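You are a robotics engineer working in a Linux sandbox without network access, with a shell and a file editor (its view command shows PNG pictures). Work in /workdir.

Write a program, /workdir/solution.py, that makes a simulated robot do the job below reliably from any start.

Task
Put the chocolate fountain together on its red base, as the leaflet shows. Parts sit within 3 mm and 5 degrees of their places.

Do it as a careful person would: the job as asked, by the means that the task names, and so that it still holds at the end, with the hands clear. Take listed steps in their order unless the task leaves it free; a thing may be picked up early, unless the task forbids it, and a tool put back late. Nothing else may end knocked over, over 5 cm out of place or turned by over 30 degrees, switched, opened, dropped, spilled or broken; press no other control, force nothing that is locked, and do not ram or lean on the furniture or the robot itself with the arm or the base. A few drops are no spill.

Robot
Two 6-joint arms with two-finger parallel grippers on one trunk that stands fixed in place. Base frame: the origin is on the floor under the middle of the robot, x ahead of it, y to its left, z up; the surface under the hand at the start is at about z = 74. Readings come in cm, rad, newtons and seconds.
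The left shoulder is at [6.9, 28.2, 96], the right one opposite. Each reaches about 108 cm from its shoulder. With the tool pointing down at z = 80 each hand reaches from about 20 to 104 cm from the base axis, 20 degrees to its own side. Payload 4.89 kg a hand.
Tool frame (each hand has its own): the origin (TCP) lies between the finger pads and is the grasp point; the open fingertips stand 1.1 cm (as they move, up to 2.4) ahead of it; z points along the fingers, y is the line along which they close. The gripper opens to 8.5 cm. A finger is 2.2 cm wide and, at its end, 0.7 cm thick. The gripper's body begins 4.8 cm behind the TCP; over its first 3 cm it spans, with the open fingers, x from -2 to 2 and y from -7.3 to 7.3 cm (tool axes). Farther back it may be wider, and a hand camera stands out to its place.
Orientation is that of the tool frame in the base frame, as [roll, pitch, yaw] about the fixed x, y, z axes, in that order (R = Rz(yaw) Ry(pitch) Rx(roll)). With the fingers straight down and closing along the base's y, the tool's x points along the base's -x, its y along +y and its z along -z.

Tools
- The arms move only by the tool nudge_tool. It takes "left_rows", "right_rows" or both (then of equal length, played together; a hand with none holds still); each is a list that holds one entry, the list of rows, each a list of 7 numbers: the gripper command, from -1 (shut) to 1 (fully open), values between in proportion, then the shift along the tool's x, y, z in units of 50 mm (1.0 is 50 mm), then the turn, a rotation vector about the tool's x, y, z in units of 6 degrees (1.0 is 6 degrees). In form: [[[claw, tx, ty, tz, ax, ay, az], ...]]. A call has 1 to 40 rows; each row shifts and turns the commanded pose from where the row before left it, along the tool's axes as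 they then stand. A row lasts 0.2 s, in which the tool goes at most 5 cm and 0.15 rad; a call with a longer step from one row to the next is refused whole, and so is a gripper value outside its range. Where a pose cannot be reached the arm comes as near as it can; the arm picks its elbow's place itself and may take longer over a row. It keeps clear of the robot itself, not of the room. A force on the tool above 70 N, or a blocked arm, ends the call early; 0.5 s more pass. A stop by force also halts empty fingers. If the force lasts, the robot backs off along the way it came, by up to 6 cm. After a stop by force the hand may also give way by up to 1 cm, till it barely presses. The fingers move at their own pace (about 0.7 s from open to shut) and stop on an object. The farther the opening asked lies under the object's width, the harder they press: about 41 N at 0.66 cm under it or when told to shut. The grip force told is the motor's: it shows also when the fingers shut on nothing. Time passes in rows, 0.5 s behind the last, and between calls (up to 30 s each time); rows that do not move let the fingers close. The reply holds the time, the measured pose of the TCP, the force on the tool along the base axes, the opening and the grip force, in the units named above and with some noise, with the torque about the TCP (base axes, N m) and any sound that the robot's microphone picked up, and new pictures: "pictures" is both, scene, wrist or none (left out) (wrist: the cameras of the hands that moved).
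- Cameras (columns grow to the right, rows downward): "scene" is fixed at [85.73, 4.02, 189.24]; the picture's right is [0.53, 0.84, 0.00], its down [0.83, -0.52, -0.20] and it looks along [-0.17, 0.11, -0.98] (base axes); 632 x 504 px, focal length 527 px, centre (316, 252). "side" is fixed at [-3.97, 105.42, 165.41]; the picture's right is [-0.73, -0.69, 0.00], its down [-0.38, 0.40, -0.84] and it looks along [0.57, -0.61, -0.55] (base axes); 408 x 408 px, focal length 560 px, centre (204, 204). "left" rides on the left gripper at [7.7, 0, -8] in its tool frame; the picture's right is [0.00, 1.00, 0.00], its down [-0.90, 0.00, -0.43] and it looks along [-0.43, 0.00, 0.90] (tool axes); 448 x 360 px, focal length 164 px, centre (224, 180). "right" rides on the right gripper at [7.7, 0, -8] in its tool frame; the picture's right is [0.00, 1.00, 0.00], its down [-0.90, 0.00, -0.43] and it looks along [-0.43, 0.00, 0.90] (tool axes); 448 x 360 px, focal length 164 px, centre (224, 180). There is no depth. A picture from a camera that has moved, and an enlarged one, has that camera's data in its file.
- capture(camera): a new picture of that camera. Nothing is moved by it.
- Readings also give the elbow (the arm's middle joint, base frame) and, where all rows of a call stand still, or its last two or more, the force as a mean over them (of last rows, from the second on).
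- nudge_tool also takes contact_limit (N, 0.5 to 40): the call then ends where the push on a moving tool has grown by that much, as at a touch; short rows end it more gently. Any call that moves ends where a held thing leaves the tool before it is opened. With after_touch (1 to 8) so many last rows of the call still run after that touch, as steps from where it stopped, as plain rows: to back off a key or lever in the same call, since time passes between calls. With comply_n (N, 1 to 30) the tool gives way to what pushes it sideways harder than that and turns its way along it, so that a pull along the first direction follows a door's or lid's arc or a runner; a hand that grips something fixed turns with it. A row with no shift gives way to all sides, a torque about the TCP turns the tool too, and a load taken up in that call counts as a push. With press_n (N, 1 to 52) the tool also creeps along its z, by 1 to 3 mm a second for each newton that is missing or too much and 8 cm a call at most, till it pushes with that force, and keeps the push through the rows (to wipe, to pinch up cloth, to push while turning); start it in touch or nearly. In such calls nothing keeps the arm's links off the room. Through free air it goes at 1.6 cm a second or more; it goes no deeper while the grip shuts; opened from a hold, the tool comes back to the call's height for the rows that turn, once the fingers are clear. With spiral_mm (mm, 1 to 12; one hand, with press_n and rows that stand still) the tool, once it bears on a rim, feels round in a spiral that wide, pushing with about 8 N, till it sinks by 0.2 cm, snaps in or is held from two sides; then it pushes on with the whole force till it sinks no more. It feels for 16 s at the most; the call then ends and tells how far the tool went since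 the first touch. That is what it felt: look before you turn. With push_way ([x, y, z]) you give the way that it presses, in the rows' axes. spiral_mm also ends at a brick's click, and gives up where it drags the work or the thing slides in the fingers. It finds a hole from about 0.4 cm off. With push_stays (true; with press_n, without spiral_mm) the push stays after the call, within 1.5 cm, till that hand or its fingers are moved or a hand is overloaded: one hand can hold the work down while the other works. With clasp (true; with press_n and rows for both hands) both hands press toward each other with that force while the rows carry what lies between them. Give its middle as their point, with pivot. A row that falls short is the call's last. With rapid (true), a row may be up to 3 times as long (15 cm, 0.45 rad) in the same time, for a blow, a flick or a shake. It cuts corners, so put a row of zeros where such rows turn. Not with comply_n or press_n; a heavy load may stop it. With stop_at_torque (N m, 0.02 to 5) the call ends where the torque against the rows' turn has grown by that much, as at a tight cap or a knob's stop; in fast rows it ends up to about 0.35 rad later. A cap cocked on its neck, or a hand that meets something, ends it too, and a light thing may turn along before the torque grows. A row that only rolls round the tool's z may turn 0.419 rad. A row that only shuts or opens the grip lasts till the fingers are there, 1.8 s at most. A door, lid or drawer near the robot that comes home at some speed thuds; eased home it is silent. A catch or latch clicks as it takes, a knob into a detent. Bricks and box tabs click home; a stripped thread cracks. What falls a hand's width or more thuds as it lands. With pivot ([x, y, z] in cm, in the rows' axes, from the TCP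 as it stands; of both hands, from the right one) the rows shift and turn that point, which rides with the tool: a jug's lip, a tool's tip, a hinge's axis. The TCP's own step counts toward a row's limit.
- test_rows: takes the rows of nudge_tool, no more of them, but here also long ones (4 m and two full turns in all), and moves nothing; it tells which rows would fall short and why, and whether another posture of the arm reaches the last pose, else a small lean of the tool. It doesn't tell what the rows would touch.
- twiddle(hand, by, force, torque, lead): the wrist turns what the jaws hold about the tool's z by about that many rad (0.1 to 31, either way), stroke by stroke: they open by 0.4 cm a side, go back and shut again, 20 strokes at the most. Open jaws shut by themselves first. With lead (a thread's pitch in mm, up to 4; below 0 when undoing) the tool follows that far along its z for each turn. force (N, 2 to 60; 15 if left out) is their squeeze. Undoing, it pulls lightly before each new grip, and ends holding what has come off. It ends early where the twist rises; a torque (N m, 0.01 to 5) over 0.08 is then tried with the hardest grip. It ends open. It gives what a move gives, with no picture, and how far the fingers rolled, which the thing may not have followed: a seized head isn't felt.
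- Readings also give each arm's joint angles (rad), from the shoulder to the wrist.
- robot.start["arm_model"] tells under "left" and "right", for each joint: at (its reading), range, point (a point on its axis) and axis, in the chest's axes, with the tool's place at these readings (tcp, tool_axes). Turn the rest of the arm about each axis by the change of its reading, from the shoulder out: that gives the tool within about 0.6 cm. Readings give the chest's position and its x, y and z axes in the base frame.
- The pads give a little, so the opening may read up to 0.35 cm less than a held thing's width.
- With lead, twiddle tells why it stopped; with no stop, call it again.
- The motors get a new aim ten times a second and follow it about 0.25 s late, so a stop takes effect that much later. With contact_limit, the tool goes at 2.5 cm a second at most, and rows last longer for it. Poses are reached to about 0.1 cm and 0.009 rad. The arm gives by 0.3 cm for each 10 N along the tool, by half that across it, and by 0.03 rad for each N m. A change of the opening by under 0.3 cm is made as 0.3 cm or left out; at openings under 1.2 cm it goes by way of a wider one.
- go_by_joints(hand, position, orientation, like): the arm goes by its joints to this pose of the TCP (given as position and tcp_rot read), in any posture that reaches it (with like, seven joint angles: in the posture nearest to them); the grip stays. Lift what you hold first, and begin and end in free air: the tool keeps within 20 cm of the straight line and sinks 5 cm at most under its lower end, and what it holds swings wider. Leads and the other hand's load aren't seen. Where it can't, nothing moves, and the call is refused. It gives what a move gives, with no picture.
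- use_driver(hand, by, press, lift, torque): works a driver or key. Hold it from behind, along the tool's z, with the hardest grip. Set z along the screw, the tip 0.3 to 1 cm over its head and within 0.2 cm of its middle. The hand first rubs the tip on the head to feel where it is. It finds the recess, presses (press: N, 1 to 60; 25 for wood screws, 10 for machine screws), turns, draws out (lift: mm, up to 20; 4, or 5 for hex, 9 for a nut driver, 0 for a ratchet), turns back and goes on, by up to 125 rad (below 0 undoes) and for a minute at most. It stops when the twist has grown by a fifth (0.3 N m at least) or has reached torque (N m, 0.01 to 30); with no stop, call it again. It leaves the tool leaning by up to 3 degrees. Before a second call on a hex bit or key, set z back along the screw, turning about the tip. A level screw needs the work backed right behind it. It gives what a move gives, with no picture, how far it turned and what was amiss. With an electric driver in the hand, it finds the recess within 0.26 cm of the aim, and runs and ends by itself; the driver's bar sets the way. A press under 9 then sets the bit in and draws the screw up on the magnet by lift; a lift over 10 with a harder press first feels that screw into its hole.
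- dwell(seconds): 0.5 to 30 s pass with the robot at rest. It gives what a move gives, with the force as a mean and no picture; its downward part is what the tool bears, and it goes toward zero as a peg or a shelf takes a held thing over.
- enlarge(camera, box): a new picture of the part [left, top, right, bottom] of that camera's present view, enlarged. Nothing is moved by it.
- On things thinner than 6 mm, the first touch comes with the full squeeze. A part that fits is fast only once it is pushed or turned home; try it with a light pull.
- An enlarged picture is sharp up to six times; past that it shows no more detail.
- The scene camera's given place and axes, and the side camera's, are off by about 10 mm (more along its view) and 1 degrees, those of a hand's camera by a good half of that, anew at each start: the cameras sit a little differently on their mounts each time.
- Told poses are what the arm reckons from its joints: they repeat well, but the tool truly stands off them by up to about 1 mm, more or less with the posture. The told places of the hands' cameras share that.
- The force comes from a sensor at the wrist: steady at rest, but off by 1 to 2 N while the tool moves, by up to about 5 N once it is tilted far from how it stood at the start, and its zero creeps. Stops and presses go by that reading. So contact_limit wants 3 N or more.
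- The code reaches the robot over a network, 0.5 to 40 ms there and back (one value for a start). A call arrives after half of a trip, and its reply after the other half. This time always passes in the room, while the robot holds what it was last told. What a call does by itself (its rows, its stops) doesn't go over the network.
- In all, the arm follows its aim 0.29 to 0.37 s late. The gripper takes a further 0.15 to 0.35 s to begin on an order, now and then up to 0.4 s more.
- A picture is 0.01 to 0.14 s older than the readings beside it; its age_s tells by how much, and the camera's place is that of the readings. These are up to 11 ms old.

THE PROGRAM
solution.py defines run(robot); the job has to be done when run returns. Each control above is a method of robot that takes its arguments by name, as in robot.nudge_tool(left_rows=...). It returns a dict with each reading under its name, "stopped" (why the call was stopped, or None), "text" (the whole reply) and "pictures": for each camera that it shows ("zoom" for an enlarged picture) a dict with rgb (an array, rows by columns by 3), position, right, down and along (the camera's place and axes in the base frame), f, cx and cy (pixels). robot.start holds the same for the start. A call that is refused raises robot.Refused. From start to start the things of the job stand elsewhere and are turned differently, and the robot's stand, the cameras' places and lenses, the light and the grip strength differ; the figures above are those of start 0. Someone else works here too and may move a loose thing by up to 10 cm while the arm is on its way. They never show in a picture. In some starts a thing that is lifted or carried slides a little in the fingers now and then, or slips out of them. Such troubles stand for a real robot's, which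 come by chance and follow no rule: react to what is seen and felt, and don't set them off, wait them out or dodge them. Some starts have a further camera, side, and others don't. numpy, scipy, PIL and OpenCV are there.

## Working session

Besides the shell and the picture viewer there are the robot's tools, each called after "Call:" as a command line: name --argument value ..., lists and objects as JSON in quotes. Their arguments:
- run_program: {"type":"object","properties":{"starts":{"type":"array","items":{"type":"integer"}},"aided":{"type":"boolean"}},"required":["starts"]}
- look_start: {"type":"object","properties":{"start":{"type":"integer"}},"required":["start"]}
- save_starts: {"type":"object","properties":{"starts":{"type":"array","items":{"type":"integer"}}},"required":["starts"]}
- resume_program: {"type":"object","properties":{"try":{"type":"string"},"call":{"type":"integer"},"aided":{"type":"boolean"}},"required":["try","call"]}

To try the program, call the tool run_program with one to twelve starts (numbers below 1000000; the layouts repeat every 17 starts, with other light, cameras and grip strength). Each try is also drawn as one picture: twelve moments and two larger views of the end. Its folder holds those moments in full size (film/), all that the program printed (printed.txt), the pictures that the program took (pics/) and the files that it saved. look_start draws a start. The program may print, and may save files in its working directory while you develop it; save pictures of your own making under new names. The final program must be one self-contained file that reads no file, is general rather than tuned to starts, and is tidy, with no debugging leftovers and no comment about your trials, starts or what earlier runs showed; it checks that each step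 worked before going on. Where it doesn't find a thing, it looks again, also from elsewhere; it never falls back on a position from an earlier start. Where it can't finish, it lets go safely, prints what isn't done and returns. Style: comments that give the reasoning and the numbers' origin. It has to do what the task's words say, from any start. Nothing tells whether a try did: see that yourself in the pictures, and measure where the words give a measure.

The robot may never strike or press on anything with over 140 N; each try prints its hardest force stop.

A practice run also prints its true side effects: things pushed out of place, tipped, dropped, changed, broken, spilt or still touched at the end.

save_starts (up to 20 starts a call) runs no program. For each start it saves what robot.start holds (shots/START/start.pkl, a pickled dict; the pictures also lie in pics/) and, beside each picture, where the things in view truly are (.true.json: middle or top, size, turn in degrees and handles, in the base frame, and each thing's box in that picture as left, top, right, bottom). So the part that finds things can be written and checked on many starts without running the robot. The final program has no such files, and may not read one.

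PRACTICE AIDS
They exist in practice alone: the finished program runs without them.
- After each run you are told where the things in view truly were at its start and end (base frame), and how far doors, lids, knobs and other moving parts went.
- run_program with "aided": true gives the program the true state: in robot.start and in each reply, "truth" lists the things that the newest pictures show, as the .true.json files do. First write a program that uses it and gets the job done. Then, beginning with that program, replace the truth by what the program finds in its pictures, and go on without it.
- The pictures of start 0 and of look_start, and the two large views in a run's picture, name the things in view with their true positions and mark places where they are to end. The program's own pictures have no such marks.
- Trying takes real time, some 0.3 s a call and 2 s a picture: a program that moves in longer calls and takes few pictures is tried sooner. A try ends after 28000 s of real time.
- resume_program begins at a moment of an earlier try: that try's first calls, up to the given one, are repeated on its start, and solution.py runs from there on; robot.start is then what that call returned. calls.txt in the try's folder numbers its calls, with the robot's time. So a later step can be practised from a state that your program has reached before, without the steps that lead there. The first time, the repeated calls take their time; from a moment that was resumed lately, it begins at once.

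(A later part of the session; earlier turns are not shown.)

View /workdir/pics/a.png

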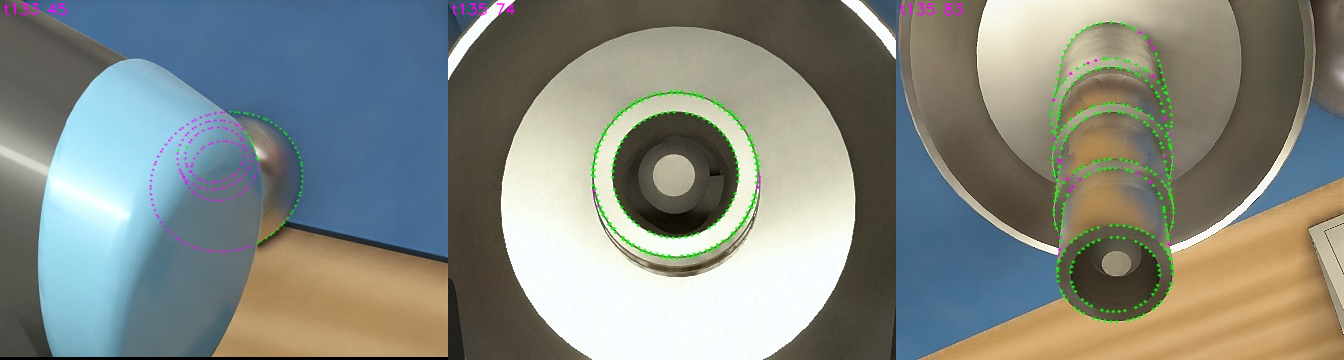

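```bash
cd /workdir; ls; cat build.sh; wc -l src/*; cat src/00_head.py src/10_shapes.py src/20_picture.py
```

```text
build.sh
dev
pics
runs
shots
solution.py
src
start0
#!/bin/sh
cd /workdir
python3 - "$@" <<'P'
import glob,sys
parts=[open(f).read().strip('\n') for f in sorted(glob.glob('src/[0-9]*.py'))+sys.argv[1:]]
open('solution.py','w').write('\n\n\n'.join(parts)+'\n')
P
python3 -m py_compile solution.py && rm -rf __pycache__ && wc -l solution.py
    97 src/00_head.py
   248 src/10_shapes.py
   205 src/20_picture.py
   191 src/25_search.py
   121 src/30_arm.py
   102 src/40_hand.py
   166 src/50_bench.py
   254 src/60_plan.py
   227 src/65_survey.py
   286 src/70_job.py
  1897 total
"""Put the chocolate fountain together: basin, auger, column, three tiers, crown.

Every part is a turned body, so one kind of model serves all of them: its outline, fitted to the
edges in enlarged pictures.  The fixed camera finds the parts, a hand's camera measures each one
before it is gripped, again in the fingers, and once more on its seat.  Lengths are in cm.
"""
import copy
from collections import Counter, namedtuple
from functools import partial
from itertools import product

import cv2
import numpy as np
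from scipy.optimize import least_squares
from scipy.spatial import KDTree
from scipy.spatial.transform import Rotation

UP = np.array([0.0, 0.0, 1.0])
TABLE = 74.0            # given with the task
BOARD = TABLE + 1.0     # the blue board is 1 cm thick
BOARD_HALF = np.array([15.0, 42.0])                 # half its depth and length
TABLE_FROM, TABLE_TO = (-42.0, -60.0), (38.0, 60.0)  # the table's corners, from the board's middle


def unit(v):
    return v / (np.linalg.norm(v, axis=-1, keepdims=True) + 1e-12)


def dot(a, b):
    return (a * b).sum(-1)


def turn(vector):
    return Rotation.from_rotvec(vector).as_matrix()


def turn_vector(matrix):
    return Rotation.from_matrix(matrix).as_rotvec()


def angle(a, b):
    return float(np.arctan2(np.linalg.norm(np.cross(a, b)), a @ b))


def swing(a, b):
    """The smallest rotation that takes direction a to direction b."""
    axis = np.cross(a, b)
    if np.linalg.norm(axis) < 1e-9:
        axis = np.cross(a, [0.3, 0.5, 0.8])
    return turn(unit(axis) * angle(a, b))


def heading(azimuth):
    return np.stack([np.cos(azimuth), np.sin(azimuth), np.zeros_like(azimuth)], -1)


class Pose:
    """A position p with axes R (as columns), or a stack of them."""

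    def __init__(self, p, R=None):
        self.p = np.array(p, float)
        self.R = np.eye(3) if R is None else np.array(R, float)

    def __matmul__(self, other):
        return Pose(self.p + (self.R @ other.p[..., None])[..., 0], self.R @ other.R)

    def __getitem__(self, index):
        return Pose(self.p[index], self.R[index])

    @property
    def z(self):
        return self.R[..., 2]

    def inverse(self):
        return Pose(-self.R.T @ self.p, self.R.T)

    def out(self, points):
        return np.asarray(points) @ self.R.T + self.p

    def into(self, points):
        return (np.asarray(points) - self.p) @ self.R

    def shifted(self, by):
        return Pose(self.p + by, self.R)

    def turned(self, rotation, about):
        return Pose(about + rotation @ (self.p - about), rotation @ self.R)

    def toward(self, other, share):
        return Pose(self.p + share * (other.p - self.p),
                    turn(share * turn_vector(other.R @ self.R.T)) @ self.R)

    def gap(self, other):
        """How far (cm) and by what angle the other pose is off."""
        return np.linalg.norm(other.p - self.p), np.linalg.norm(turn_vector(other.R @ self.R.T))


# ---------------------------------------------------------------------------------------------
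# The things
# ---------------------------------------------------------------------------------------------

class Turned:
    """A turned body.  outline: its cut as (radius, height), counter-clockwise."""

    has_spin = False

    def __init__(self, outline):
        self.outline = np.array(outline, float)
        self.rough = self       # its shape without a flight
        self.views = {}         # edges already worked out for the search
        self.ends = np.roll(self.outline, -1, 0)
        along = unit(self.ends - self.outline)
        self.normals = np.c_[along[:, 1], -along[:, 0]]
        self.radius, self.height = self.outline.max(0)
        self.middle = np.array([0.0, 0.0, self.height / 2])
        self.reach = np.hypot(self.radius, self.height / 2)
        self._distance = None

    def hull(self, count=12):
        """Points on the outside, enough to frame the body or to find its lowest point."""
        corners = cv2.convexHull(self.rough.outline.astype(np.float32))[:, 0]
        around = heading(np.arange(count) * 2 * np.pi / count)
        return np.vstack([r * around + z * UP for r, z in corners])

    def level(self, lean):
        """How high its middle is when it touches a flat top with its axis at this lean."""
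        r, z = (self.rough.outline - [0, self.height / 2]).T
        return (np.multiply.outer(np.sin(lean), r) - np.multiply.outer(np.cos(lean), z)).max(-1)

    def balls(self):
        """Balls that roughly fill the body's hull, as in hand_balls."""
        size = min(self.radius, self.height / 2)
        ring, rise = self.radius - size, self.height - 2 * size
        around = heading(np.linspace(0, 2 * np.pi, int(2 * np.pi * ring / size) + 1, endpoint=False))
        centres = [share * ring * way + (size + z) * UP for share in (0.0, 0.5, 1.0) for way in around
                   for z in np.linspace(0, rise, int(rise / size) + 1)]
        return np.array([(*centre, size, 0.4 * size) for centre in np.unique(centres, axis=0)])

    def edges(self, eye, step):
        """Points, about step apart, and their tangents, on the edges seen from eye."""
        far, side = np.hypot(eye[0], eye[1]), np.arctan2(eye[1], eye[0])
        points, tangents, outward = [], [], []
        for i, ((r, z), (r1, z1), n) in enumerate(zip(self.outline, self.ends, self.normals)):
            before = self.normals[i - 1]
            if r > 0.05:
                # A corner of the cut shows as a circle if it is sharp (over 21 degrees) or
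                # where only one of its two faces looks at the camera.
                count = max(12, int(2 * np.pi * r / step))
                radial = heading(side + (np.arange(count) + 0.5) * 2 * np.pi / count)
                view = np.c_[radial @ eye - r, np.full(count, eye[2] - z)]
                faces = (view @ n > 0).astype(int) + (view @ before > 0)
                radial = radial[(faces == 1) | ((faces == 2) & (n @ before < 0.93))]
                mean = unit(n + before)
                points.append(r * radial + z * UP)
                tangents.append(np.cross(UP, radial))
                outward.append(mean[0] * radial + mean[1] * UP)
            if n[0] > 0.3 and far > 1e-6:
                # An outer wall shows two lines where the sight grazes it.
                cosine = (r - n[1] * (eye[2] - z) / n[0]) / far
                count = int(np.hypot(r1 - r, z1 - z) / step + 0.5)
                if abs(cosine) < 1 and count:
                    share = (np.arange(count)[:, None] + 0.5) / count
                    for sign in (-1, 1):
                        radial = heading(side + sign * np.arccos(cosine))
                        run = (r1 - r) * radial + (z1 - z) * UP
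                        points.append(r * radial + z * UP + share * run)
                        tangents.append(np.tile(unit(run), (count, 1)))
                        outward.append(np.tile(n[0] * radial + n[1] * UP, (count, 1)))
        points, tangents = np.vstack(points), np.vstack(tangents)
        seen = ~self.hides(points + 0.03 * np.vstack(outward), eye)
        return points[seen], tangents[seen]

    def hides(self, points, eye):
        """Which of the points lie behind this body, seen from eye?"""
        ray = eye - points
        z, dz = points[:, 2:], ray[:, 2:]
        nr, nz = self.normals.T
        nr = np.where(np.abs(nr) < 1e-3, 1e-3, nr)      # a flat face as a very blunt cone
        # Each face is a cone nr * r = e - nz * z, which the ray meets at a quadratic's roots.
        g, dg = nr * self.outline[:, 0] + nz * (self.outline[:, 1] - z), -nz * dz
        a = nr ** 2 * (ray[:, :2] ** 2).sum(1)[:, None] - dg ** 2
        b = nr ** 2 * (ray[:, :2] * points[:, :2]).sum(1)[:, None] - g * dg
        c = nr ** 2 * (points[:, :2] ** 2).sum(1)[:, None] - g ** 2
        root = b * b - a * c
        run = self.ends - self.outline
        hidden = np.zeros(len(points), bool)
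        for sign in (-1, 1):
            t = (-b + sign * np.sqrt(np.maximum(root, 0))) / np.where(a == 0, 1e-12, a)
            r = np.hypot(points[:, :1] + t * ray[:, :1], points[:, 1:2] + t * ray[:, 1:2])
            dr, dh = r - self.outline[:, 0], z + t * dz - self.outline[:, 1]
            share = (dr * run[:, 0] + dh * run[:, 1]) / (run ** 2).sum(1)
            hidden |= ((root > 0) & (t > 0) & (t < 1) & (share >= 0) & (share <= 1)
                       & (np.abs(dr * nr + dh * nz) < 0.01)).any(1)
        return hidden

    def distance(self, points):
        """Distance of points from the body, below zero inside; from a 0.5 mm map of the cut."""
        cell, rim = 0.05, 15.0
        if self._distance is None:
            size = int((self.height + 2 * rim) / cell), int((self.radius + rim) / cell)
            solid = np.zeros(size, np.uint8)
            cv2.fillPoly(solid, [np.round((self.rough.outline + [0, rim]) / cell).astype(np.int32)], 1)
            self._distance = cell * (cv2.distanceTransform(1 - solid, cv2.DIST_L2, 5)
                                     - cv2.distanceTransform(solid, cv2.DIST_L2, 5))
        rows, columns = self._distance.shape
        row = np.clip((points[..., 2] + rim) / cell + 0.5, 0, rows - 1).astype(int)
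        column = np.minimum(np.hypot(points[..., 0], points[..., 1]) / cell + 0.5, columns - 1)
        return self._distance[row, column.astype(int)]


class Auger(Turned):
    """Hub, shaft and cap, with a right-handed flight of 8 turns, 1.35 apart and 0.22 thick."""

    has_spin = True

    def __init__(self, on_stand=False):
        self.foot = 0.6 * on_stand
        start = [(0, 0), (2.2, 0), (2.2, 0.5)] if on_stand else [(0, 2.3), (0.5, 2.3), (0.5, 0)]

        def outline(middle):
            return np.vstack([start, np.add([(0.92, 0), (0.92, 2.2), *middle, (0.7, 13.3), (0.7, 15.1),
                                             (0.61, 15.35), (0.4, 15.6), (0, 15.6)], [0, self.foot])])

        super().__init__(outline([(0.7, 2.4), (0.42, 2.4), (0.42, 13.3)]))
        self.rough = Turned(outline([(1.03, 2.7), (1.03, 13.0)]))
        self.radius = self.rough.radius

    def edges(self, eye, step):
        points, tangents = super().edges(eye, step)
        bare = np.abs(points[:, 2] - self.foot - 7.9) > 5.65        # the flight hides the rest
        around = np.arange(1.0, 16 * np.pi - 1.0, step)
        radial = heading(around)
        rim = 1.05 * radial + (self.foot + 2.7 + 1.35 * around[:, None] / (2 * np.pi)) * UP
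        run = unit(1.05 * np.cross(UP, radial) + 1.35 / (2 * np.pi) * UP)
        rim[:, 2] -= 0.22 * (eye[2] > rim[:, 2])        # of its two rims the farther one stands out
        near = radial @ unit(eye * [1, 1, 0]) > -0.1
        return np.vstack([points[bare], rim[near]]), np.vstack([tangents[bare], run[near]])

    def hides(self, points, eye):
        return self.rough.hides(points, eye)


class Leaflet:
    """A card that leans back, toward x, on a flat foot; y runs along its lower edge."""

    half_width, half_depth, height, lean = 21.0, 9.65, 26.5, np.radians(30)

    def distance(self, points):
        x, y, z = np.moveaxis(points, -1, 0)
        before = z * np.sin(self.lean) - (x + self.half_depth) * np.cos(self.lean)
        return np.maximum.reduce([before, x - self.half_depth, np.abs(y) - self.half_width,
                                  z - self.height])

    def hides(self, points, eye):
        way = points[:, None] + np.arange(0, 45, 1.5)[:, None] * unit(eye - points)[:, None]
        return (self.distance(way) < 0.5).any(1)

    def hull(self):
        face = self.face(np.array([[-1], [1]]), np.array([0, 1]))
        return np.vstack([face, face[::2] * [-1, 1, 1]])

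    def face(self, across, up):
        """Points of the printed face: across from -1 to 1, up from 0 to 1."""
        across, up = (np.ravel(share) for share in np.broadcast_arrays(across, up))
        return np.c_[up * self.height * np.tan(self.lean) - self.half_depth,
                     across * self.half_width, up * self.height]


def tier(bore, neck, dome):
    """A dome (its outside, from the rim inward) 0.3 thick, under a neck 1.6 high."""
    foot = dome[-1][1] + 0.35
    under = [(r - 0.15, z - 0.25) for r, z in dome[:0:-1]] + [(dome[0][0] - 0.3, 0)]
    return Turned([(bore, foot - 0.28), (neck, foot - 0.28)] + under + dome
                  + [(neck, foot), (neck, foot + 1.6), (bore, foot + 1.6)])


OVERTURNED = 1.9        # a part that leans more than this is as a rule righted before it is seated


class Thing:
    """What is known of one thing.

    walls: the (radius, from, to) of the walls that fingers can hold, the best first.
    rests: the leans of its axis at which it can lie on a flat top; they follow from its hull.
    righting: leans at which to let it go if it is overturned, so that it tips the right way.
    """

    def __init__(self, name, shape, walls=(), rests=(0.0,), righting=()):
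        self.name, self.shape, self.walls = name, shape, walls
        self.rests, self.righting = rests, righting
        self.pose = None        # None: not found
        self.seated = self.fell = False

    @property
    def middle(self):
        return self.pose.out(self.shape.middle)

    @property
    def overturned(self):
        return angle(self.pose.z, UP) > OVERTURNED


# The outlines were measured, to about 0.3 mm, by fitting circles to pictures from several sides.
def make_things():
    base = Turned([(0, 0), (7.52, 0), (7.58, 1.5), (7.38, 3.5), (6.96, 5.3), (6.6, 6.17),
                   (6.02, 6.85), (1.18, 6.85), (1.18, 8.58), (0.98, 8.8), (0.39, 8.8),
                   (0.39, 10.8), (0.24, 11.0), (0, 11.0)])
    basin = Turned([(1.23, 0), (6.55, 0), (9.44, 2.48), (9.3, 2.68), (8.93, 2.55), (6.45, 0.3),
                    (1.6, 0.3), (1.6, 3.1), (1.23, 3.1)])
    column = Turned([(1.7, 0), (2.47, 0), (2.46, 6.2), (2.15, 6.2), (2.12, 10.4), (1.85, 10.4),
                     (1.82, 14.3), (1.54, 14.3), (1.5, 17.6), (1.16, 17.6), (1.16, 3.6), (1.7, 3.0)])
    crown = Turned([(1.6, 0), (1.95, 0), (1.95, 1.35), (2.7, 2.5), (2.7, 3.5), (2.39, 3.5),
                    (2.39, 2.5), (1.65, 1.5), (1.17, 1.5), (1.17, 1.1), (1.6, 1.1)])
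    large = tier(2.19, 2.6, [(6.8, 0), (6.1, 1.17), (5.55, 1.68), (4.0, 2.55)])
    medium = tier(1.89, 2.3, [(5.4, 0), (4.92, 0.93), (4.42, 1.51), (3.3, 2.15)])
    small = tier(1.59, 2.0, [(4.1, 0), (3.75, 0.83), (3.4, 1.33), (2.8, 1.75)])
    stand = Turned([(0, 0), (2.2, 0), (2.2, 0.5), (0.4, 0.6), (0.4, 2.6), (0, 2.6)])
    things = [
        Thing("base", base), Thing("stand", stand), Thing("leaflet", Leaflet()),
        Thing("basin", basin, [(1.6, 0.9, 3.1)]),
        Thing("auger", Auger(), [(0.7, 13.4, 15.6), (1.05, 9.5, 12.5), (1.05, 6.0, 9.0),
                                 (1.05, 3.0, 6.0), (0.92, 0.0, 2.2)], (0.0, 1.57)),
        Thing("column", column, [(1.51, 14.3, 17.6), (1.81, 10.4, 14.3), (2.11, 6.2, 10.4),
                                 (2.45, 2.0, 6.2)], (0.0, 1.64, np.pi), (1.64,)),
        Thing("large tier", large, [(2.6, 2.9, 4.5)], (0.0, 2.38, np.pi), (0.6, 0.8, 1.0)),
        Thing("medium tier", medium, [(2.3, 2.5, 4.1)], (0.0, 2.26, np.pi), (0.6, 0.8, 1.0)),
        Thing("small tier", small, [(2.0, 2.1, 3.7)], (0.0, 2.12, np.pi), (0.6, 0.8, 1.0)),
        Thing("crown", crown, [(2.7, 1.5, 3.5)], (0.0, 1.28, np.pi), (1.28, 1.55, 1.8)),
    ]
    return {thing.name: thing for thing in things}


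# The leaflet's order.  For each part: what guides it, how high it sits on that, how far above
# its seat it is free of all, how far above its seat the play narrows to about 1 mm, and at
# what height in the part its close bore begins.
Seat = namedtuple("Seat", "guide height free tight mouth")
SEATS = {
    "basin": Seat("base", 7.0, 4.0, 1.7, 0.0),
    "auger": Seat("basin", 1.8, 2.2, 2.1, 0.0),
    "column": Seat("basin", 0.4, 17.0, 2.8, 0.0),
    "large tier": Seat("column", 3.55, 14.1, 4.2, 2.62),
    "medium tier": Seat("column", 8.15, 9.5, 3.9, 2.22),
    "small tier": Seat("column", 12.45, 5.2, 3.3, 1.82),
    "crown": Seat("column", 16.5, 1.1, 1.1, 0.0),
}
# ---------------------------------------------------------------------------------------------
# Pictures, and fitting the things to them
# ---------------------------------------------------------------------------------------------

class Camera:
    """mount: where the camera truly sits, in the frame that the robot tells for it."""

    def __init__(self, robot, name, hand=None):
        self.robot, self.name, self.hand = robot, name, hand
        self.mount = Pose([0, 0, 0])
        self.first = Picture(robot.start["pictures"][name], self)
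        self.on_tool = hand and hand.pose.inverse() @ self.first.told

    def view(self, tool=None, covers=()):
        """A picture with the camera's lens and place alone, to work out what it would show."""
        view = copy.copy(self.first)
        view.covers = list(covers)
        if self.hand:
            view.told = (tool or self.hand.pose) @ self.on_tool
        return view

    def picture(self, covers, points=None, room=0.0):
        """A new picture, enlarged on these points and some room round them; None if out of view."""
        if points is None:
            return Picture(self.robot.capture(camera=self.name)["pictures"][self.name], self, covers)
        view = self.view()
        pixels = view.project(np.vstack([points + room * way for way in (*np.eye(3), *-np.eye(3))]))
        low, high = np.clip([pixels.min(0), pixels.max(0)], 0, view.size)
        if (high - low).min() < 4:
            return None
        # The box gets the picture's own shape; past six times no more detail shows.
        half = view.size / 2 * np.clip(((high - low) / view.size).max(), 1 / 6, 1)
        middle = np.clip((low + high) / 2, half, view.size - half)
        box = [int(round(edge)) for edge in (*(middle - half), *(middle + half))]
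        return Picture(self.robot.enlarge(camera=self.name, box=box)["pictures"]["zoom"], self, covers)


class Picture:
    def __init__(self, data, camera, covers=()):
        """covers: the (shape, pose) of what may hide a thing in this picture."""
        self.camera, self.covers = camera, list(covers)
        self.rgb = np.asarray(data["rgb"])
        axes = np.c_[data["right"], data["down"], data["along"]]
        self.told = Pose(data["position"], turn(turn_vector(axes)))
        self.f = data["f"]
        self.centre = np.array([data["cx"], data["cy"]]) - 0.5     # pixel middles are whole
        self.size = np.array(self.rgb.shape[1::-1])
        self._tensor, self._fields = None, {}

    @property
    def pose(self):
        return self.told @ self.camera.mount

    def project(self, points):
        local = self.pose.into(points)
        return self.centre + self.f * local[..., :2] / np.maximum(local[..., 2:], 0.1)

    def ray(self, pixels):
        flat = (np.asarray(pixels, float) - self.centre) / self.f
        return np.concatenate([flat, np.ones_like(flat[..., :1])], -1) @ self.pose.R.T

    def sample(self, image, points):
        """The values that an image of this picture's size has where these points show."""
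        u, v = np.moveaxis(np.clip(self.project(points) + 0.5, 0, self.size - 1).astype(int), -1, 0)
        return image[v, u]

    def shows(self, pixels, rim=3):
        return ((pixels > rim) & (pixels < self.size - 1 - rim)).all(-1)

    def scale(self, point):
        """Pixels for each cm at that point."""
        return self.f / max(self.pose.into(point)[2], 3.0)

    @property
    def tensor(self):
        """The colour gradient's square (xx, xy, yy), in units of the picture's own grain."""
        if self._tensor is None:
            # The root lifts the edges in dark regions; the blur takes out the pixel grain.
            image = cv2.GaussianBlur(np.sqrt(self.rgb.astype(np.float32) + 8) * 16, (0, 0), 0.8)
            gx, gy = cv2.Sobel(image, -1, 1, 0) / 8, cv2.Sobel(image, -1, 0, 1) / 8
            tensor = np.dstack([(gx * gx).sum(2), (gx * gy).sum(2), (gy * gy).sum(2)])
            grain = np.percentile((tensor[..., 0] + tensor[..., 2])[::3, ::3], 40)
            self._tensor = tensor / np.float32(np.clip(grain, 0.7, 4.0))
        return self._tensor

    def field(self, blur):
        """Direction of the edges (doubled angle), 0 to 1 long; blur widens their reach."""
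        blur = max(1, round(2 * blur)) / 2
        if blur not in self._fields:
            xx, xy, yy = cv2.split(cv2.GaussianBlur(self.tensor, (0, 0), blur))
            field = (xx - yy + 2j * xy) / (xx + yy + 12)
            field[[0, -1]] = field[:, [0, -1]] = 0
            self._fields[blur] = field.astype(np.complex64)
        return self._fields[blur]

    def edges(self, shape, pose, others=(), spacing=5.0):
        """Points and tangents of those of the shape's edges that this picture can show."""
        eye, step = self.pose.p, 0.6 * spacing / self.scale(pose.out(shape.middle))
        points, tangents = shape.edges(pose.into(eye), step)
        points, tangents = pose.out(points), tangents @ pose.R.T
        # Thin them out to an even spacing in the picture, so that foreshortened edges count less.
        pixels = self.project(points)
        lengths = np.linalg.norm(self.project(points + step * tangents) - pixels, axis=1) / spacing
        keep = np.diff(np.floor(np.cumsum(np.minimum(lengths, 1))), prepend=0) > 0
        keep &= self.shows(pixels) & (points[:, 2] > TABLE - 0.5)
        points, tangents = points[keep], tangents[keep]
        for cover, place in [*self.covers, *others]:
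            if cover is not shape and len(points):
                keep = ~cover.hides(place.into(points + 0.05 * unit(eye - points)), place.into(eye))
                points, tangents = points[keep], tangents[keep]
        return points, tangents

    def trace(self, points, tangents):
        """The pixels of edge points, and the edges' normals there."""
        pixels = self.project(points)
        run = unit(self.project(points + 0.01 * tangents) - pixels)
        return pixels, np.c_[run[:, 1], -run[:, 0]]

    def rub_out(self, known):
        """Take the edges of these (shape, pose) out of the picture, so that a search passes them by."""
        lines = np.zeros(self.size[::-1], np.uint8)
        for shape, pose in known:
            if isinstance(shape, Turned):
                u, v = (self.project(self.edges(shape, pose, known, 1.5)[0]) + 0.5).astype(int).T
                lines[v, u] = 1
        self.tensor[cv2.dilate(lines, cv2.getStructuringElement(cv2.MORPH_ELLIPSE, (7, 7))) > 0] = 0
        self._fields = {}

    def share(self, shape, pose, others):
        """How much of the shape's edges is in view, of what would be if nothing hid or cut them."""
        whole = copy.copy(self)
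        whole.covers, whole.centre, whole.size = [], self.centre + 5000, self.size + 10000
        return len(self.edges(shape, pose, others, 2.0)[0]) / max(len(whole.edges(shape, pose, (), 2.0)[0]), 1)

    def nearest_edges(self, pixels, normals, reach):
        """For each pixel, the way along its normal to the likeliest edge, and a weight."""
        steps = np.arange(-reach - 1, reach + 1.01, 0.5)
        where = (pixels[:, None] + steps[:, None] * normals[:, None]).astype(np.float32)
        beside = (1.2 * normals[:, None, ::-1] * [1, -1]).astype(np.float32)
        xx, xy, yy = np.moveaxis(sum(cv2.remap(self.tensor, where + k * beside, None,
                                               cv2.INTER_LINEAR) for k in (-1, 0, 1)) / 3, 2, 0)
        nx, ny = normals[:, :1], normals[:, 1:]
        across = np.maximum(xx * nx * nx + 2 * xy * nx * ny + yy * ny * ny, 0)
        # An edge counts if it stands out from the grain and runs the way the model's does.
        worth = (across / (xx + yy + 1e-6)) ** 4 * across / (across + 8)
        level = np.sqrt(across)
        before, here, after = level[:, :-4], level[:, 2:-2], level[:, 4:]
        peak = (here >= level[:, 1:-3]) & (here > level[:, 3:-1]) & (2 * here > before + after)
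        merit = peak * worth[:, 2:-2] * here ** 0.25 * np.exp(-(steps[2:-2] / reach) ** 2)
        best = np.arange(len(pixels)), merit.argmax(1)
        bend = np.maximum(2 * here[best] - before[best] - after[best], 1e-6)
        way = steps[2:-2][best[1]] + np.clip(0.5 * (after[best] - before[best]) / bend, -0.5, 0.5)
        return way, peak[best] * worth[:, 2:-2][best]

    def support(self, shape, pose, others=()):
        """Share of the shape's visible edges that the picture bears out; less if few of them show."""
        pixels, normals = self.trace(*self.edges(shape, pose, others))
        if len(pixels) == 0:
            return 0.0
        way, worth = self.nearest_edges(pixels, normals, 2)
        # Edges that fall on one line, as those of a rim seen edge-on, count as one.
        weights = 1 / KDTree(pixels).query_ball_point(pixels, 2.0, return_length=True)
        met = weights * (worth > 0.3) * (np.abs(way) < 1.25)
        # Any straight line can meet such a rim, so the share in the worst direction counts, too.
        shares = np.linalg.solve((normals.T * weights) @ normals + 1e-6 * np.eye(2), (normals.T * met) @ normals)
        return min(met.sum() / max(weights.sum(), 60), 1.4 * np.linalg.eigvals(shares).real.min())

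    def agreement(self, shape, pose):
        """Like support, but it tells a near miss from a wide one."""
        pixels, normals = self.trace(*self.edges(shape, pose))
        u, v = (pixels + 0.5).astype(int).T
        return (self.field(2)[v, u] * (normals[:, 0] - 1j * normals[:, 1]) ** 2).real.sum()


def fit(picture, shape, pose, expected, spread, others, reaches):
    """Move the pose till the shape's edges meet the picture's.

    spread: how far it may be from expected: sideways and in height (cm), and in lean (rad).
    others: the (shape, pose) of further things that may hide it.
    Gauss-Newton, with the edges sought anew in each round, as far as reaches (pixels) tell.
    """
    spread = np.array([spread[0], spread[0], spread[1]] + [spread[2]] * 3)
    eye = picture.pose
    points, tangents = picture.edges(shape, pose, others)
    own_points, own_tangents = pose.into(points), tangents @ pose.R
    for reach in reaches if len(points) > 5 else ():
        points = pose.out(own_points)
        pixels, normals = picture.trace(points, own_tangents @ pose.R.T)
        way, worth = picture.nearest_edges(pixels, normals, reach)
        local, middle = eye.into(points), pose.out(shape.middle)
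        pull = np.c_[normals, -dot(normals, local[:, :2]) / local[:, 2]] * picture.f / local[:, 2:]
        pull = pull @ eye.R.T                   # pixels for each cm that a point moves
        rows = np.c_[pull, np.cross(points - middle, pull)]
        tie = np.diag(1 / spread)
        if shape.has_spin:
            tie[3:, 3:] = tie[3:, 3:] @ (np.eye(3) - 0.999 * np.outer(pose.z, pose.z))
        off = np.r_[expected.out(shape.middle) - middle, turn_vector(swing(pose.z, expected.z))] / spread
        step = np.zeros(6)
        for width in (reach, reach / 2, reach / 3, reach / 3):
            # Wrong matches fade out.  Neighbouring points err alike, hence the low weight.
            weight = 0.3 * worth / (1 + ((way - rows @ step) / width) ** 2) ** 2
            step = np.linalg.solve(tie.T @ tie + rows.T @ (weight[:, None] * rows),
                                   tie.T @ off + rows.T @ (weight * way))
        pose = pose.turned(turn(step[3:]), middle).shifted(step[:3])
    return pose
```

```bash
cd /workdir; cat src/25_search.py src/30_arm.py
```

```text
def view_of(shape, elevation, far, count=72):
    """Edge points and tangents as seen from so many 5-degree steps off the axis, x to the eye."""
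    far = 2 ** (round(2 * np.log2(far)) / 2)
    if (elevation, far) not in shape.views:
        off = np.radians(5 * elevation + 2.5)
        points, tangents = shape.edges(shape.middle + far * np.array([np.sin(off), 0, np.cos(off)]), 0.3)
        # Spread them evenly over the picture, so that edges which fall on one line count as one.
        flat = (points - shape.middle) @ turn([0, off, 0])
        flat = flat[:, :2] / (far - flat[:, 2:])
        some, apart = [], np.full(len(points), np.inf)
        for _ in range(count):
            some.append(apart.argmax())
            apart = np.minimum(apart, np.linalg.norm(flat - flat[some[-1]], axis=1))
        shape.views[elevation, far] = (np.float32(points[some] - shape.middle),
                                       np.float32(tangents[some]))
    return shape.views[elevation, far]


def alignment(picture, points, tangents, poses, blur):
    """For each of many poses: how well the picture's edges run along these (at most 1)."""
    field, eye, scores = picture.field(blur), picture.pose, []
    points, tangents = np.float32(points), np.float32(tangents)
    for first in range(0, len(poses.p), 1000):
        some = poses[first:first + 1000]
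        frames = np.float32(some.R.transpose(0, 2, 1) @ eye.R)
        local, run = points @ frames + np.float32(eye.into(some.p))[:, None], tangents @ frames
        depth = np.maximum(local[..., 2], 1.0)
        x, y = local[..., 0] / depth, local[..., 1] / depth
        way = ((run[..., 0] - x * run[..., 2]) + 1j * (y * run[..., 2] - run[..., 1])) ** 2
        u = np.clip(x * picture.f + (picture.centre[0] + 0.5), 0, picture.size[0] - 1)
        v = np.clip(y * picture.f + (picture.centre[1] + 0.5), 0, picture.size[1] - 1)
        scores.append(-((field[v.astype(int), u.astype(int)] * way).real / (np.abs(way) + 1e-9)).mean(1))
    return np.concatenate(scores)


def match(picture, shape, middles, axes, blur):
    """The alignment of a shape in plain view, with any of these middles and axes."""
    to_eye = picture.pose.p - middles
    elevations = np.arccos(np.clip(dot(unit(to_eye), axes), -0.9999, 0.9999)) // np.radians(5)
    beside = unit(np.cross(axes, to_eye))
    poses = Pose(middles, np.stack([np.cross(beside, axes), beside, axes], -1))
    far = np.median(np.linalg.norm(to_eye, axis=1))
    scores = np.zeros(len(middles))
    for elevation in np.unique(elevations):
        chosen = elevations == elevation
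        scores[chosen] = alignment(picture, *view_of(shape, elevation, far), poses[chosen], blur)
    return scores


def climb(rate, middles, axes, spread, scale, rounds=7, tries=24):
    """Improve each pose, as rate scores it, by ever smaller random steps, at first as large as spread."""
    random = np.random.default_rng(0)
    every = np.arange(len(middles))
    for size in 0.65 ** np.arange(rounds):
        steps = size * random.normal(size=(len(middles), tries, 6))
        steps[:, 0] = 0
        new_middles = middles[:, None] + steps[..., :3] * [spread[0], spread[0], spread[1]]
        new_axes = unit(axes[:, None] + steps[..., 3:] * spread[2])
        scores = rate(new_middles.reshape(-1, 3), new_axes.reshape(-1, 3),
                      min(0.5 * size * spread[0] * scale, 5)).reshape(-1, tries)
        best = every, scores.argmax(1)
        middles, axes = new_middles[best], new_axes[best]
    return middles, axes, scores[best]


def best_apart(middles, scores, count, apart):
    """Indices of the highest scores whose places lie apart."""
    order, chosen = np.argsort(-scores)[:4000], []
    while len(order) and len(chosen) < count:
        chosen.append(order[0])
        order = order[np.linalg.norm(middles[order] - middles[order[0]], axis=1) > apart]
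    return chosen


def posed(shape, middle, axis, like=None):
    """The pose with this middle and axis, spun about the axis as little as may be from like."""
    like = np.eye(3) if like is None else like.R
    axes = swing(like[:, 2], axis) @ like
    return Pose(middle - axes @ shape.middle, axes)


def shortlist(picture, shape, middles, axes, spread, climbers):
    """The likeliest few (score, pose) near any of these middles and axes, which lie about spread apart."""
    scale = picture.scale(middles[0])
    scores = match(picture, shape, middles, axes, min(0.65 * spread[0] * scale, 5))
    best = best_apart(middles + 4 * axes, scores, climbers, 2.4 * spread[0])
    middles, axes, scores = climb(partial(match, picture, shape), middles[best], axes[best], spread, scale)
    return [(scores[i], posed(shape, middles[i], axes[i]))
            for i in best_apart(middles + 2 * axes, scores, 6, 2.0)]


def sweep(picture, shape, lean, spots):
    """The two likeliest (score, pose) of a shape with this lean and its middle at one of the spots."""
    ways = np.zeros(1)
    if 0.1 < lean < 3.0:
        ways = np.radians(np.arange(0, 360, 5 if shape.height > 8 else 30))     # it lies
        spots = spots[::len(spots) // 600 + 1]
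    axes = np.repeat(np.sin(lean) * heading(ways) + np.cos(lean) * UP, len(spots), 0)
    # A short part may lean by 20 degrees on the board's edge.
    return shortlist(picture, shape, np.tile(spots, (len(ways), 1)), axes,
                     (0.3, 0.4, 0.15 if shape.height < 8 else 0.04), 24 if len(ways) == 1 else 60)[:2]


def scatter(picture, shape, spots):
    """The likeliest (score, pose) of a shape that leans any way, up to 3 cm over one of the spots."""
    random = np.random.default_rng(0)
    count = len(spots) * (400 if shape.height > 8 else 200)
    axes = unit(random.normal(size=(count, 3)))
    axes[::8] = UP
    middles = spots[random.integers(len(spots), size=count)] + random.uniform(-0.25, 0.25, (count, 3))
    middles[:, 2] += shape.level(np.arccos(axes[:, 2])) + random.uniform(-0.5, 3.0, count)
    # Seen end on, a long part is a few circles that fit too many things; another view has to find it.
    told = (np.abs(dot(axes, unit(middles - picture.pose.p))) < 0.85) | (shape.height < 8)
    return shortlist(picture, shape, middles[told], axes[told], (0.4, 0.8, 0.6 / shape.reach), 200)


def pin_down(picture, shape, expected, spread, others=()):
    """Find a shape near where it is expected.  Returns its pose and the picture's support of it."""
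    def rate(middles, axes, blur):
        return alignment(picture, points[some] - middle, tangents[some],
                         Pose(middles, turn(np.cross(expected.z, axes))), blur)

    def refined(pose, reaches):
        if shape.has_spin:
            spun = [pose @ Pose([0, 0, 0], turn(spin * UP)) for spin in np.arange(16) * np.pi / 8]
            pose = max(spun, key=lambda p: picture.agreement(shape, p))
        pose = fit(picture, shape, pose, expected, spread, others, reaches)
        return picture.support(shape, pose, others), pose

    middle = expected.out(shape.middle)
    scale = picture.scale(middle)
    points, tangents = picture.edges(shape.rough, expected, others)
    if len(points) < 10:
        return expected, 0.0
    some = np.linspace(0, len(points) - 1, 100).astype(int)
    steps = np.random.default_rng(0).normal(size=(int(np.clip(5000 * spread[0], 1000, 6000)), 6))
    middles = middle + steps[:, :3] * [spread[0], spread[0], 0.6 * spread[1]]
    axes = unit(expected.z + steps[:, 3:] * 0.6 * spread[2])
    reach = np.clip(0.2 * spread[0], 0.06, 0.25)
    best = best_apart(middles, rate(middles, axes, min(0.6 * reach * scale, 6)), 24, reach)
    middles, axes, scores = climb(rate, middles[best], axes[best],
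                                  (reach, 0.4 * spread[1], 0.4 * spread[2]), scale)
    starts = [posed(shape, middles[i], axes[i], expected) for i in best_apart(middles, scores, 3, 0.12)]
    results = [refined(pose, reaches) for pose in starts + [expected]
               for reaches in ((6, 4, 3, 2, 2), (2, 2, 2))]
    # Close edges can be taken for their neighbours, which shows as a wrong distance.
    _, pose = max(results, key=lambda result: result[0])
    sight = pose.out(shape.middle) - picture.pose.p
    results += [refined(pose.shifted(share * sight), (3, 2, 2, 2)) for share in (-0.016, -0.008, 0, 0.008, 0.016)]
    support, pose = max(results, key=lambda result: result[0])
    return pose, support


def warmth(picture):
    """How red against blue each pixel is: about 0.55 on the wood, -0.45 on the board."""
    rgb = cv2.GaussianBlur(picture.rgb, (0, 0), 1.0).astype(np.float32) + 8
    return np.log(rgb[..., 0] / rgb[..., 2]), rgb[..., 0]


def find_board(picture):
    """The pose, y along it, of the largest blue patch if that has the board's size, or None."""
    _, labels, stats, _ = cv2.connectedComponentsWithStats(np.uint8(warmth(picture)[0] < -0.12))
    for label in 1 + np.argsort(-stats[1:, cv2.CC_STAT_AREA])[:4]:
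        rays = picture.ray(np.argwhere(labels == label)[:, ::-1])
        points = picture.pose.p + rays * (BOARD - picture.pose.p[2]) / rays[:, 2:]
        middle, size, way = cv2.minAreaRect(np.float32(points[:, :2]))
        if np.abs(np.sort(size) / 2 - BOARD_HALF).max() < 5:
            way = (way + 90 * (size[0] > size[1]) + 90) % 180 - 90
            return Pose([*middle, TABLE], turn(np.radians(way) * UP))
    return None


def find_leaflet(picture, shape, paper, board):
    """The pose at which paper (a mask) fills the leaflet's face and goes no farther."""
    paper = cv2.morphologyEx(np.uint8(paper), cv2.MORPH_CLOSE, np.ones((9, 9), np.uint8))  # the print
    paper = cv2.GaussianBlur(2 * np.float32(paper) - 1, (0, 0), 1.5)
    paper[[0, -1]] = paper[:, [0, -1]] = 0
    line, ends = np.linspace(0, 1, 9), np.array([[-1.0], [1.0]])
    inside = np.vstack([shape.face(1.9 * line - 0.95, np.array([[0.03], [0.35], [0.65], [0.97]])),
                        shape.face(0.96 * ends, line)])
    beyond = np.vstack([shape.face(2 * line - 1, np.array([[-0.04], [1.04]])),
                        shape.face(1.05 * ends, line)])
    points, weights = np.vstack([inside, beyond]), np.r_[np.ones(len(inside)), -np.ones(len(beyond))]
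    random = np.random.default_rng(0)
    guesses = random.uniform([10, -50, -0.6], [38, 50, 0.6], (12000, 3))     # behind the board
    for size in 0.6 ** np.arange(6):
        poses = board @ Pose(guesses * [1, 1, 0], turn(guesses * UP))
        scores = picture.sample(paper, poses.p[:, None] + points @ poses.R.transpose(0, 2, 1)) @ weights
        best = np.argsort(-scores)[:20]
        guesses = np.repeat(guesses[best], 100, 0) + size * random.normal(size=(2000, 3)) * [2, 2, 0.08]
    return poses[best[0]]
# ---------------------------------------------------------------------------------------------
# The arms' geometry
# ---------------------------------------------------------------------------------------------

OPEN = 8.5
# Link lengths, read off robot.start["arm_model"].
UPPER_ARM, FOREARM, SIDESTEP, WRIST, HAND = 42.5, 39.2, 13.4, 10.0, 24.2
CAMERA_AT = np.array([7.7, 0.0, -8.0])


def fingertip(opening):
    """How far the tips stand ahead of the TCP: 1.1 open, 2.4 shut, on a 5.7 cm link's arc."""
    return np.sqrt(5.715 ** 2 - (opening / 2 - 0.59) ** 2) - 3.29


def hand_balls(opening):
    """Balls that fill the gripper and its camera: (x, y, z, radius, room to keep), tool frame."""
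    tip, half = fingertip(opening), opening / 2
    balls = []
    for side in (-1, 1):
        for x in (-0.75, 0.0, 0.75):        # pads: 2.2 wide, 0.7 thick
            balls += [(x, side * (half + 0.35), tip - back, 0.38, 0.05)
                      for back in (0.35, 1.0, 1.7, 2.4, 3.1)]
        for x in (-0.5, 0.5):               # the fingers' backs and their links to the body
            balls += [(x, side * (half + 0.8), tip - 1.9, 0.6, 0.1),
                      (x, side * (half + 1.0), tip - 3.1, 0.7, 0.1)]
        for x in (-0.9, 0.9):
            for share in (0.0, 0.33, 0.67, 1.0):
                z = (1 - share) * (tip - 4.6) - share * 7.6
                balls += [(x, side * ((1 - share) * (half + 0.8) + share * 1.6), z, 1.0, 0.3),
                          (x, side * ((1 - share) * (half + 2.1) + share * (half / 2 + 3.9)),
                           z - 0.9 * share, 1.0, 0.3)]
    balls += [(x, y, -5.9, 1.1, 0.3) for x in (-1.0, 1.0) for y in (-1.4, 0.0, 1.4)]    # palm
    balls += [(0, 0, -8.2, 3.0, 0.5), (0, 0, -10.6, 3.9, 0.5), (0, 0, -13.2, 3.9, 0.6),
              (0, 0, -16.5, 4.0, 0.8), (0, 0, -20.0, 4.1, 1.0)]
    balls += [(-4.2, y, z, 1.6, 0.4) for y in (-1.0, 1.0) for z in (-8.2, -10.4)]   # box at its back
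    balls += [(4.7, 0, -11.0, 1.1, 0.4), (6.2, 0, -10.3, 1.1, 0.4), (8.3, 0, -9.1, 2.1, 0.4)]  # camera
    return np.array(balls)


class Balls:
    """Part of the robot, as something that hides things or is in the way."""

    def __init__(self, centres, radii):
        self.centres, self.radii = centres, radii

    def distance(self, points):
        return (np.linalg.norm(points[..., None, :] - self.centres, axis=-1) - self.radii).min(-1)

    def hides(self, points, eye):
        to_ball = self.centres - eye
        far = np.linalg.norm(to_ball, axis=1)
        along = unit(points - eye) @ to_ball.T
        # A little more than their size closes the gaps between the balls.
        hit = (far ** 2 - along ** 2 < (self.radii + 0.15) ** 2) & (far > self.radii + 2.0)
        return (hit & (along > 0) & (along < np.linalg.norm(points - eye, axis=1)[:, None])).any(1)


class Arm:
    """Kinematics in the posture that the arms start in: elbow up, wrist not flipped.

    Joints: turn, shoulder, elbow, and the wrist's pitch, side swing and roll.
    """

    def __init__(self, name, start):
        model = start["arm_model"][name]
        self.name, self.side = name, 1 if name == "left" else -1
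        self.shoulder = np.array(start["chest position"]) + model["point"][0]
        self.limits = np.delete(model["range"], 2, 0) + [0.12, -0.12]
        self.limits[2, 0] = 0.3                     # not stretched out straight
        self.limits[4] = 0.33, np.pi - 0.33         # nor near the wrist's singular places

    def joints(self, tool):
        """The joint angles for poses of the tool, and how far they stay from their limits."""
        reach = tool.p - HAND * tool.z - self.shoulder
        far = np.maximum(np.hypot(reach[..., 0], reach[..., 1]), SIDESTEP)
        azimuth = np.arctan2(reach[..., 1], reach[..., 0]) + self.side * np.arcsin(SIDESTEP / far)
        ahead, left = heading(azimuth), heading(azimuth + np.pi / 2)
        pitch = np.arctan2(-dot(tool.z, ahead), -tool.z[..., 2])
        link = ahead * np.cos(pitch)[..., None] - UP * np.sin(pitch)[..., None]
        out, up = dot(reach - WRIST * link, ahead), (reach - WRIST * link)[..., 2]
        elbow = np.arccos(np.clip((out ** 2 + up ** 2 - UPPER_ARM ** 2 - FOREARM ** 2)
                                  / (2 * UPPER_ARM * FOREARM), -1, 1))
        lift = np.arctan2(out, up) - np.arctan2(FOREARM * np.sin(elbow),
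                                                UPPER_ARM + FOREARM * np.cos(elbow))
        x = tool.R[..., 0]
        q = np.stack([-self.side * azimuth, lift, elbow, lift + elbow - pitch,
                      np.arccos(np.clip(-self.side * dot(tool.z, left), -1, 1)),
                      np.arctan2(self.side * dot(x, np.cross(tool.z, link)), -dot(x, link))], -1)
        slack = np.minimum(q - self.limits[:, 0], self.limits[:, 1] - q).min(-1)
        return q, np.where(far > SIDESTEP + 10, slack, -1.0)

    def frames(self, q):
        """For rows of joint angles: the tool's poses, and the centres of balls that fill the links."""
        q = np.atleast_2d(q).T[..., None]
        ahead, left = heading(-self.side * q[0, :, 0]), heading(np.pi / 2 - self.side * q[0, :, 0])
        inward = -self.side * left

        def lean(by):
            return ahead * np.sin(by) + UP * np.cos(by)

        elbow = self.shoulder + UPPER_ARM * lean(q[1])
        forearm_end = elbow + FOREARM * lean(q[1] + q[2])
        link = lean(q[1] + q[2] - q[3] + np.pi / 2)
        wrist = forearm_end + SIDESTEP * inward
        centre = wrist + WRIST * link
        z = lean(q[1] + q[2] - q[3] + np.pi) * np.sin(q[4]) + inward * np.cos(q[4])
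        x = self.side * np.cross(z, link) * np.sin(q[5]) - link * np.cos(q[5])
        balls = [elbow + share * (forearm_end - elbow) for share in np.arange(0, 1.01, 0.125)]
        balls += [forearm_end + by * inward for by in (-2.0, 4.5, 9.0, SIDESTEP)]
        balls += [wrist - 2 * link, wrist + 5 * link, centre, centre - 2 * z]
        return Pose(centre + HAND * z, np.stack([x, np.cross(z, x), z], -1)), np.stack(balls, 1)

    def balls(self, q, hand):
        """Centres (for each row of q), radii and room to keep, of the links and the hand's balls."""
        tool, links = self.frames(q)
        centres = np.concatenate([tool.p[:, None] + hand[:, :3] @ tool.R.transpose(0, 2, 1), links], 1)
        count = links.shape[1]
        return centres, np.r_[hand[:, 3], [4.6] * count], np.r_[hand[:, 4], [1.2] * count]
```

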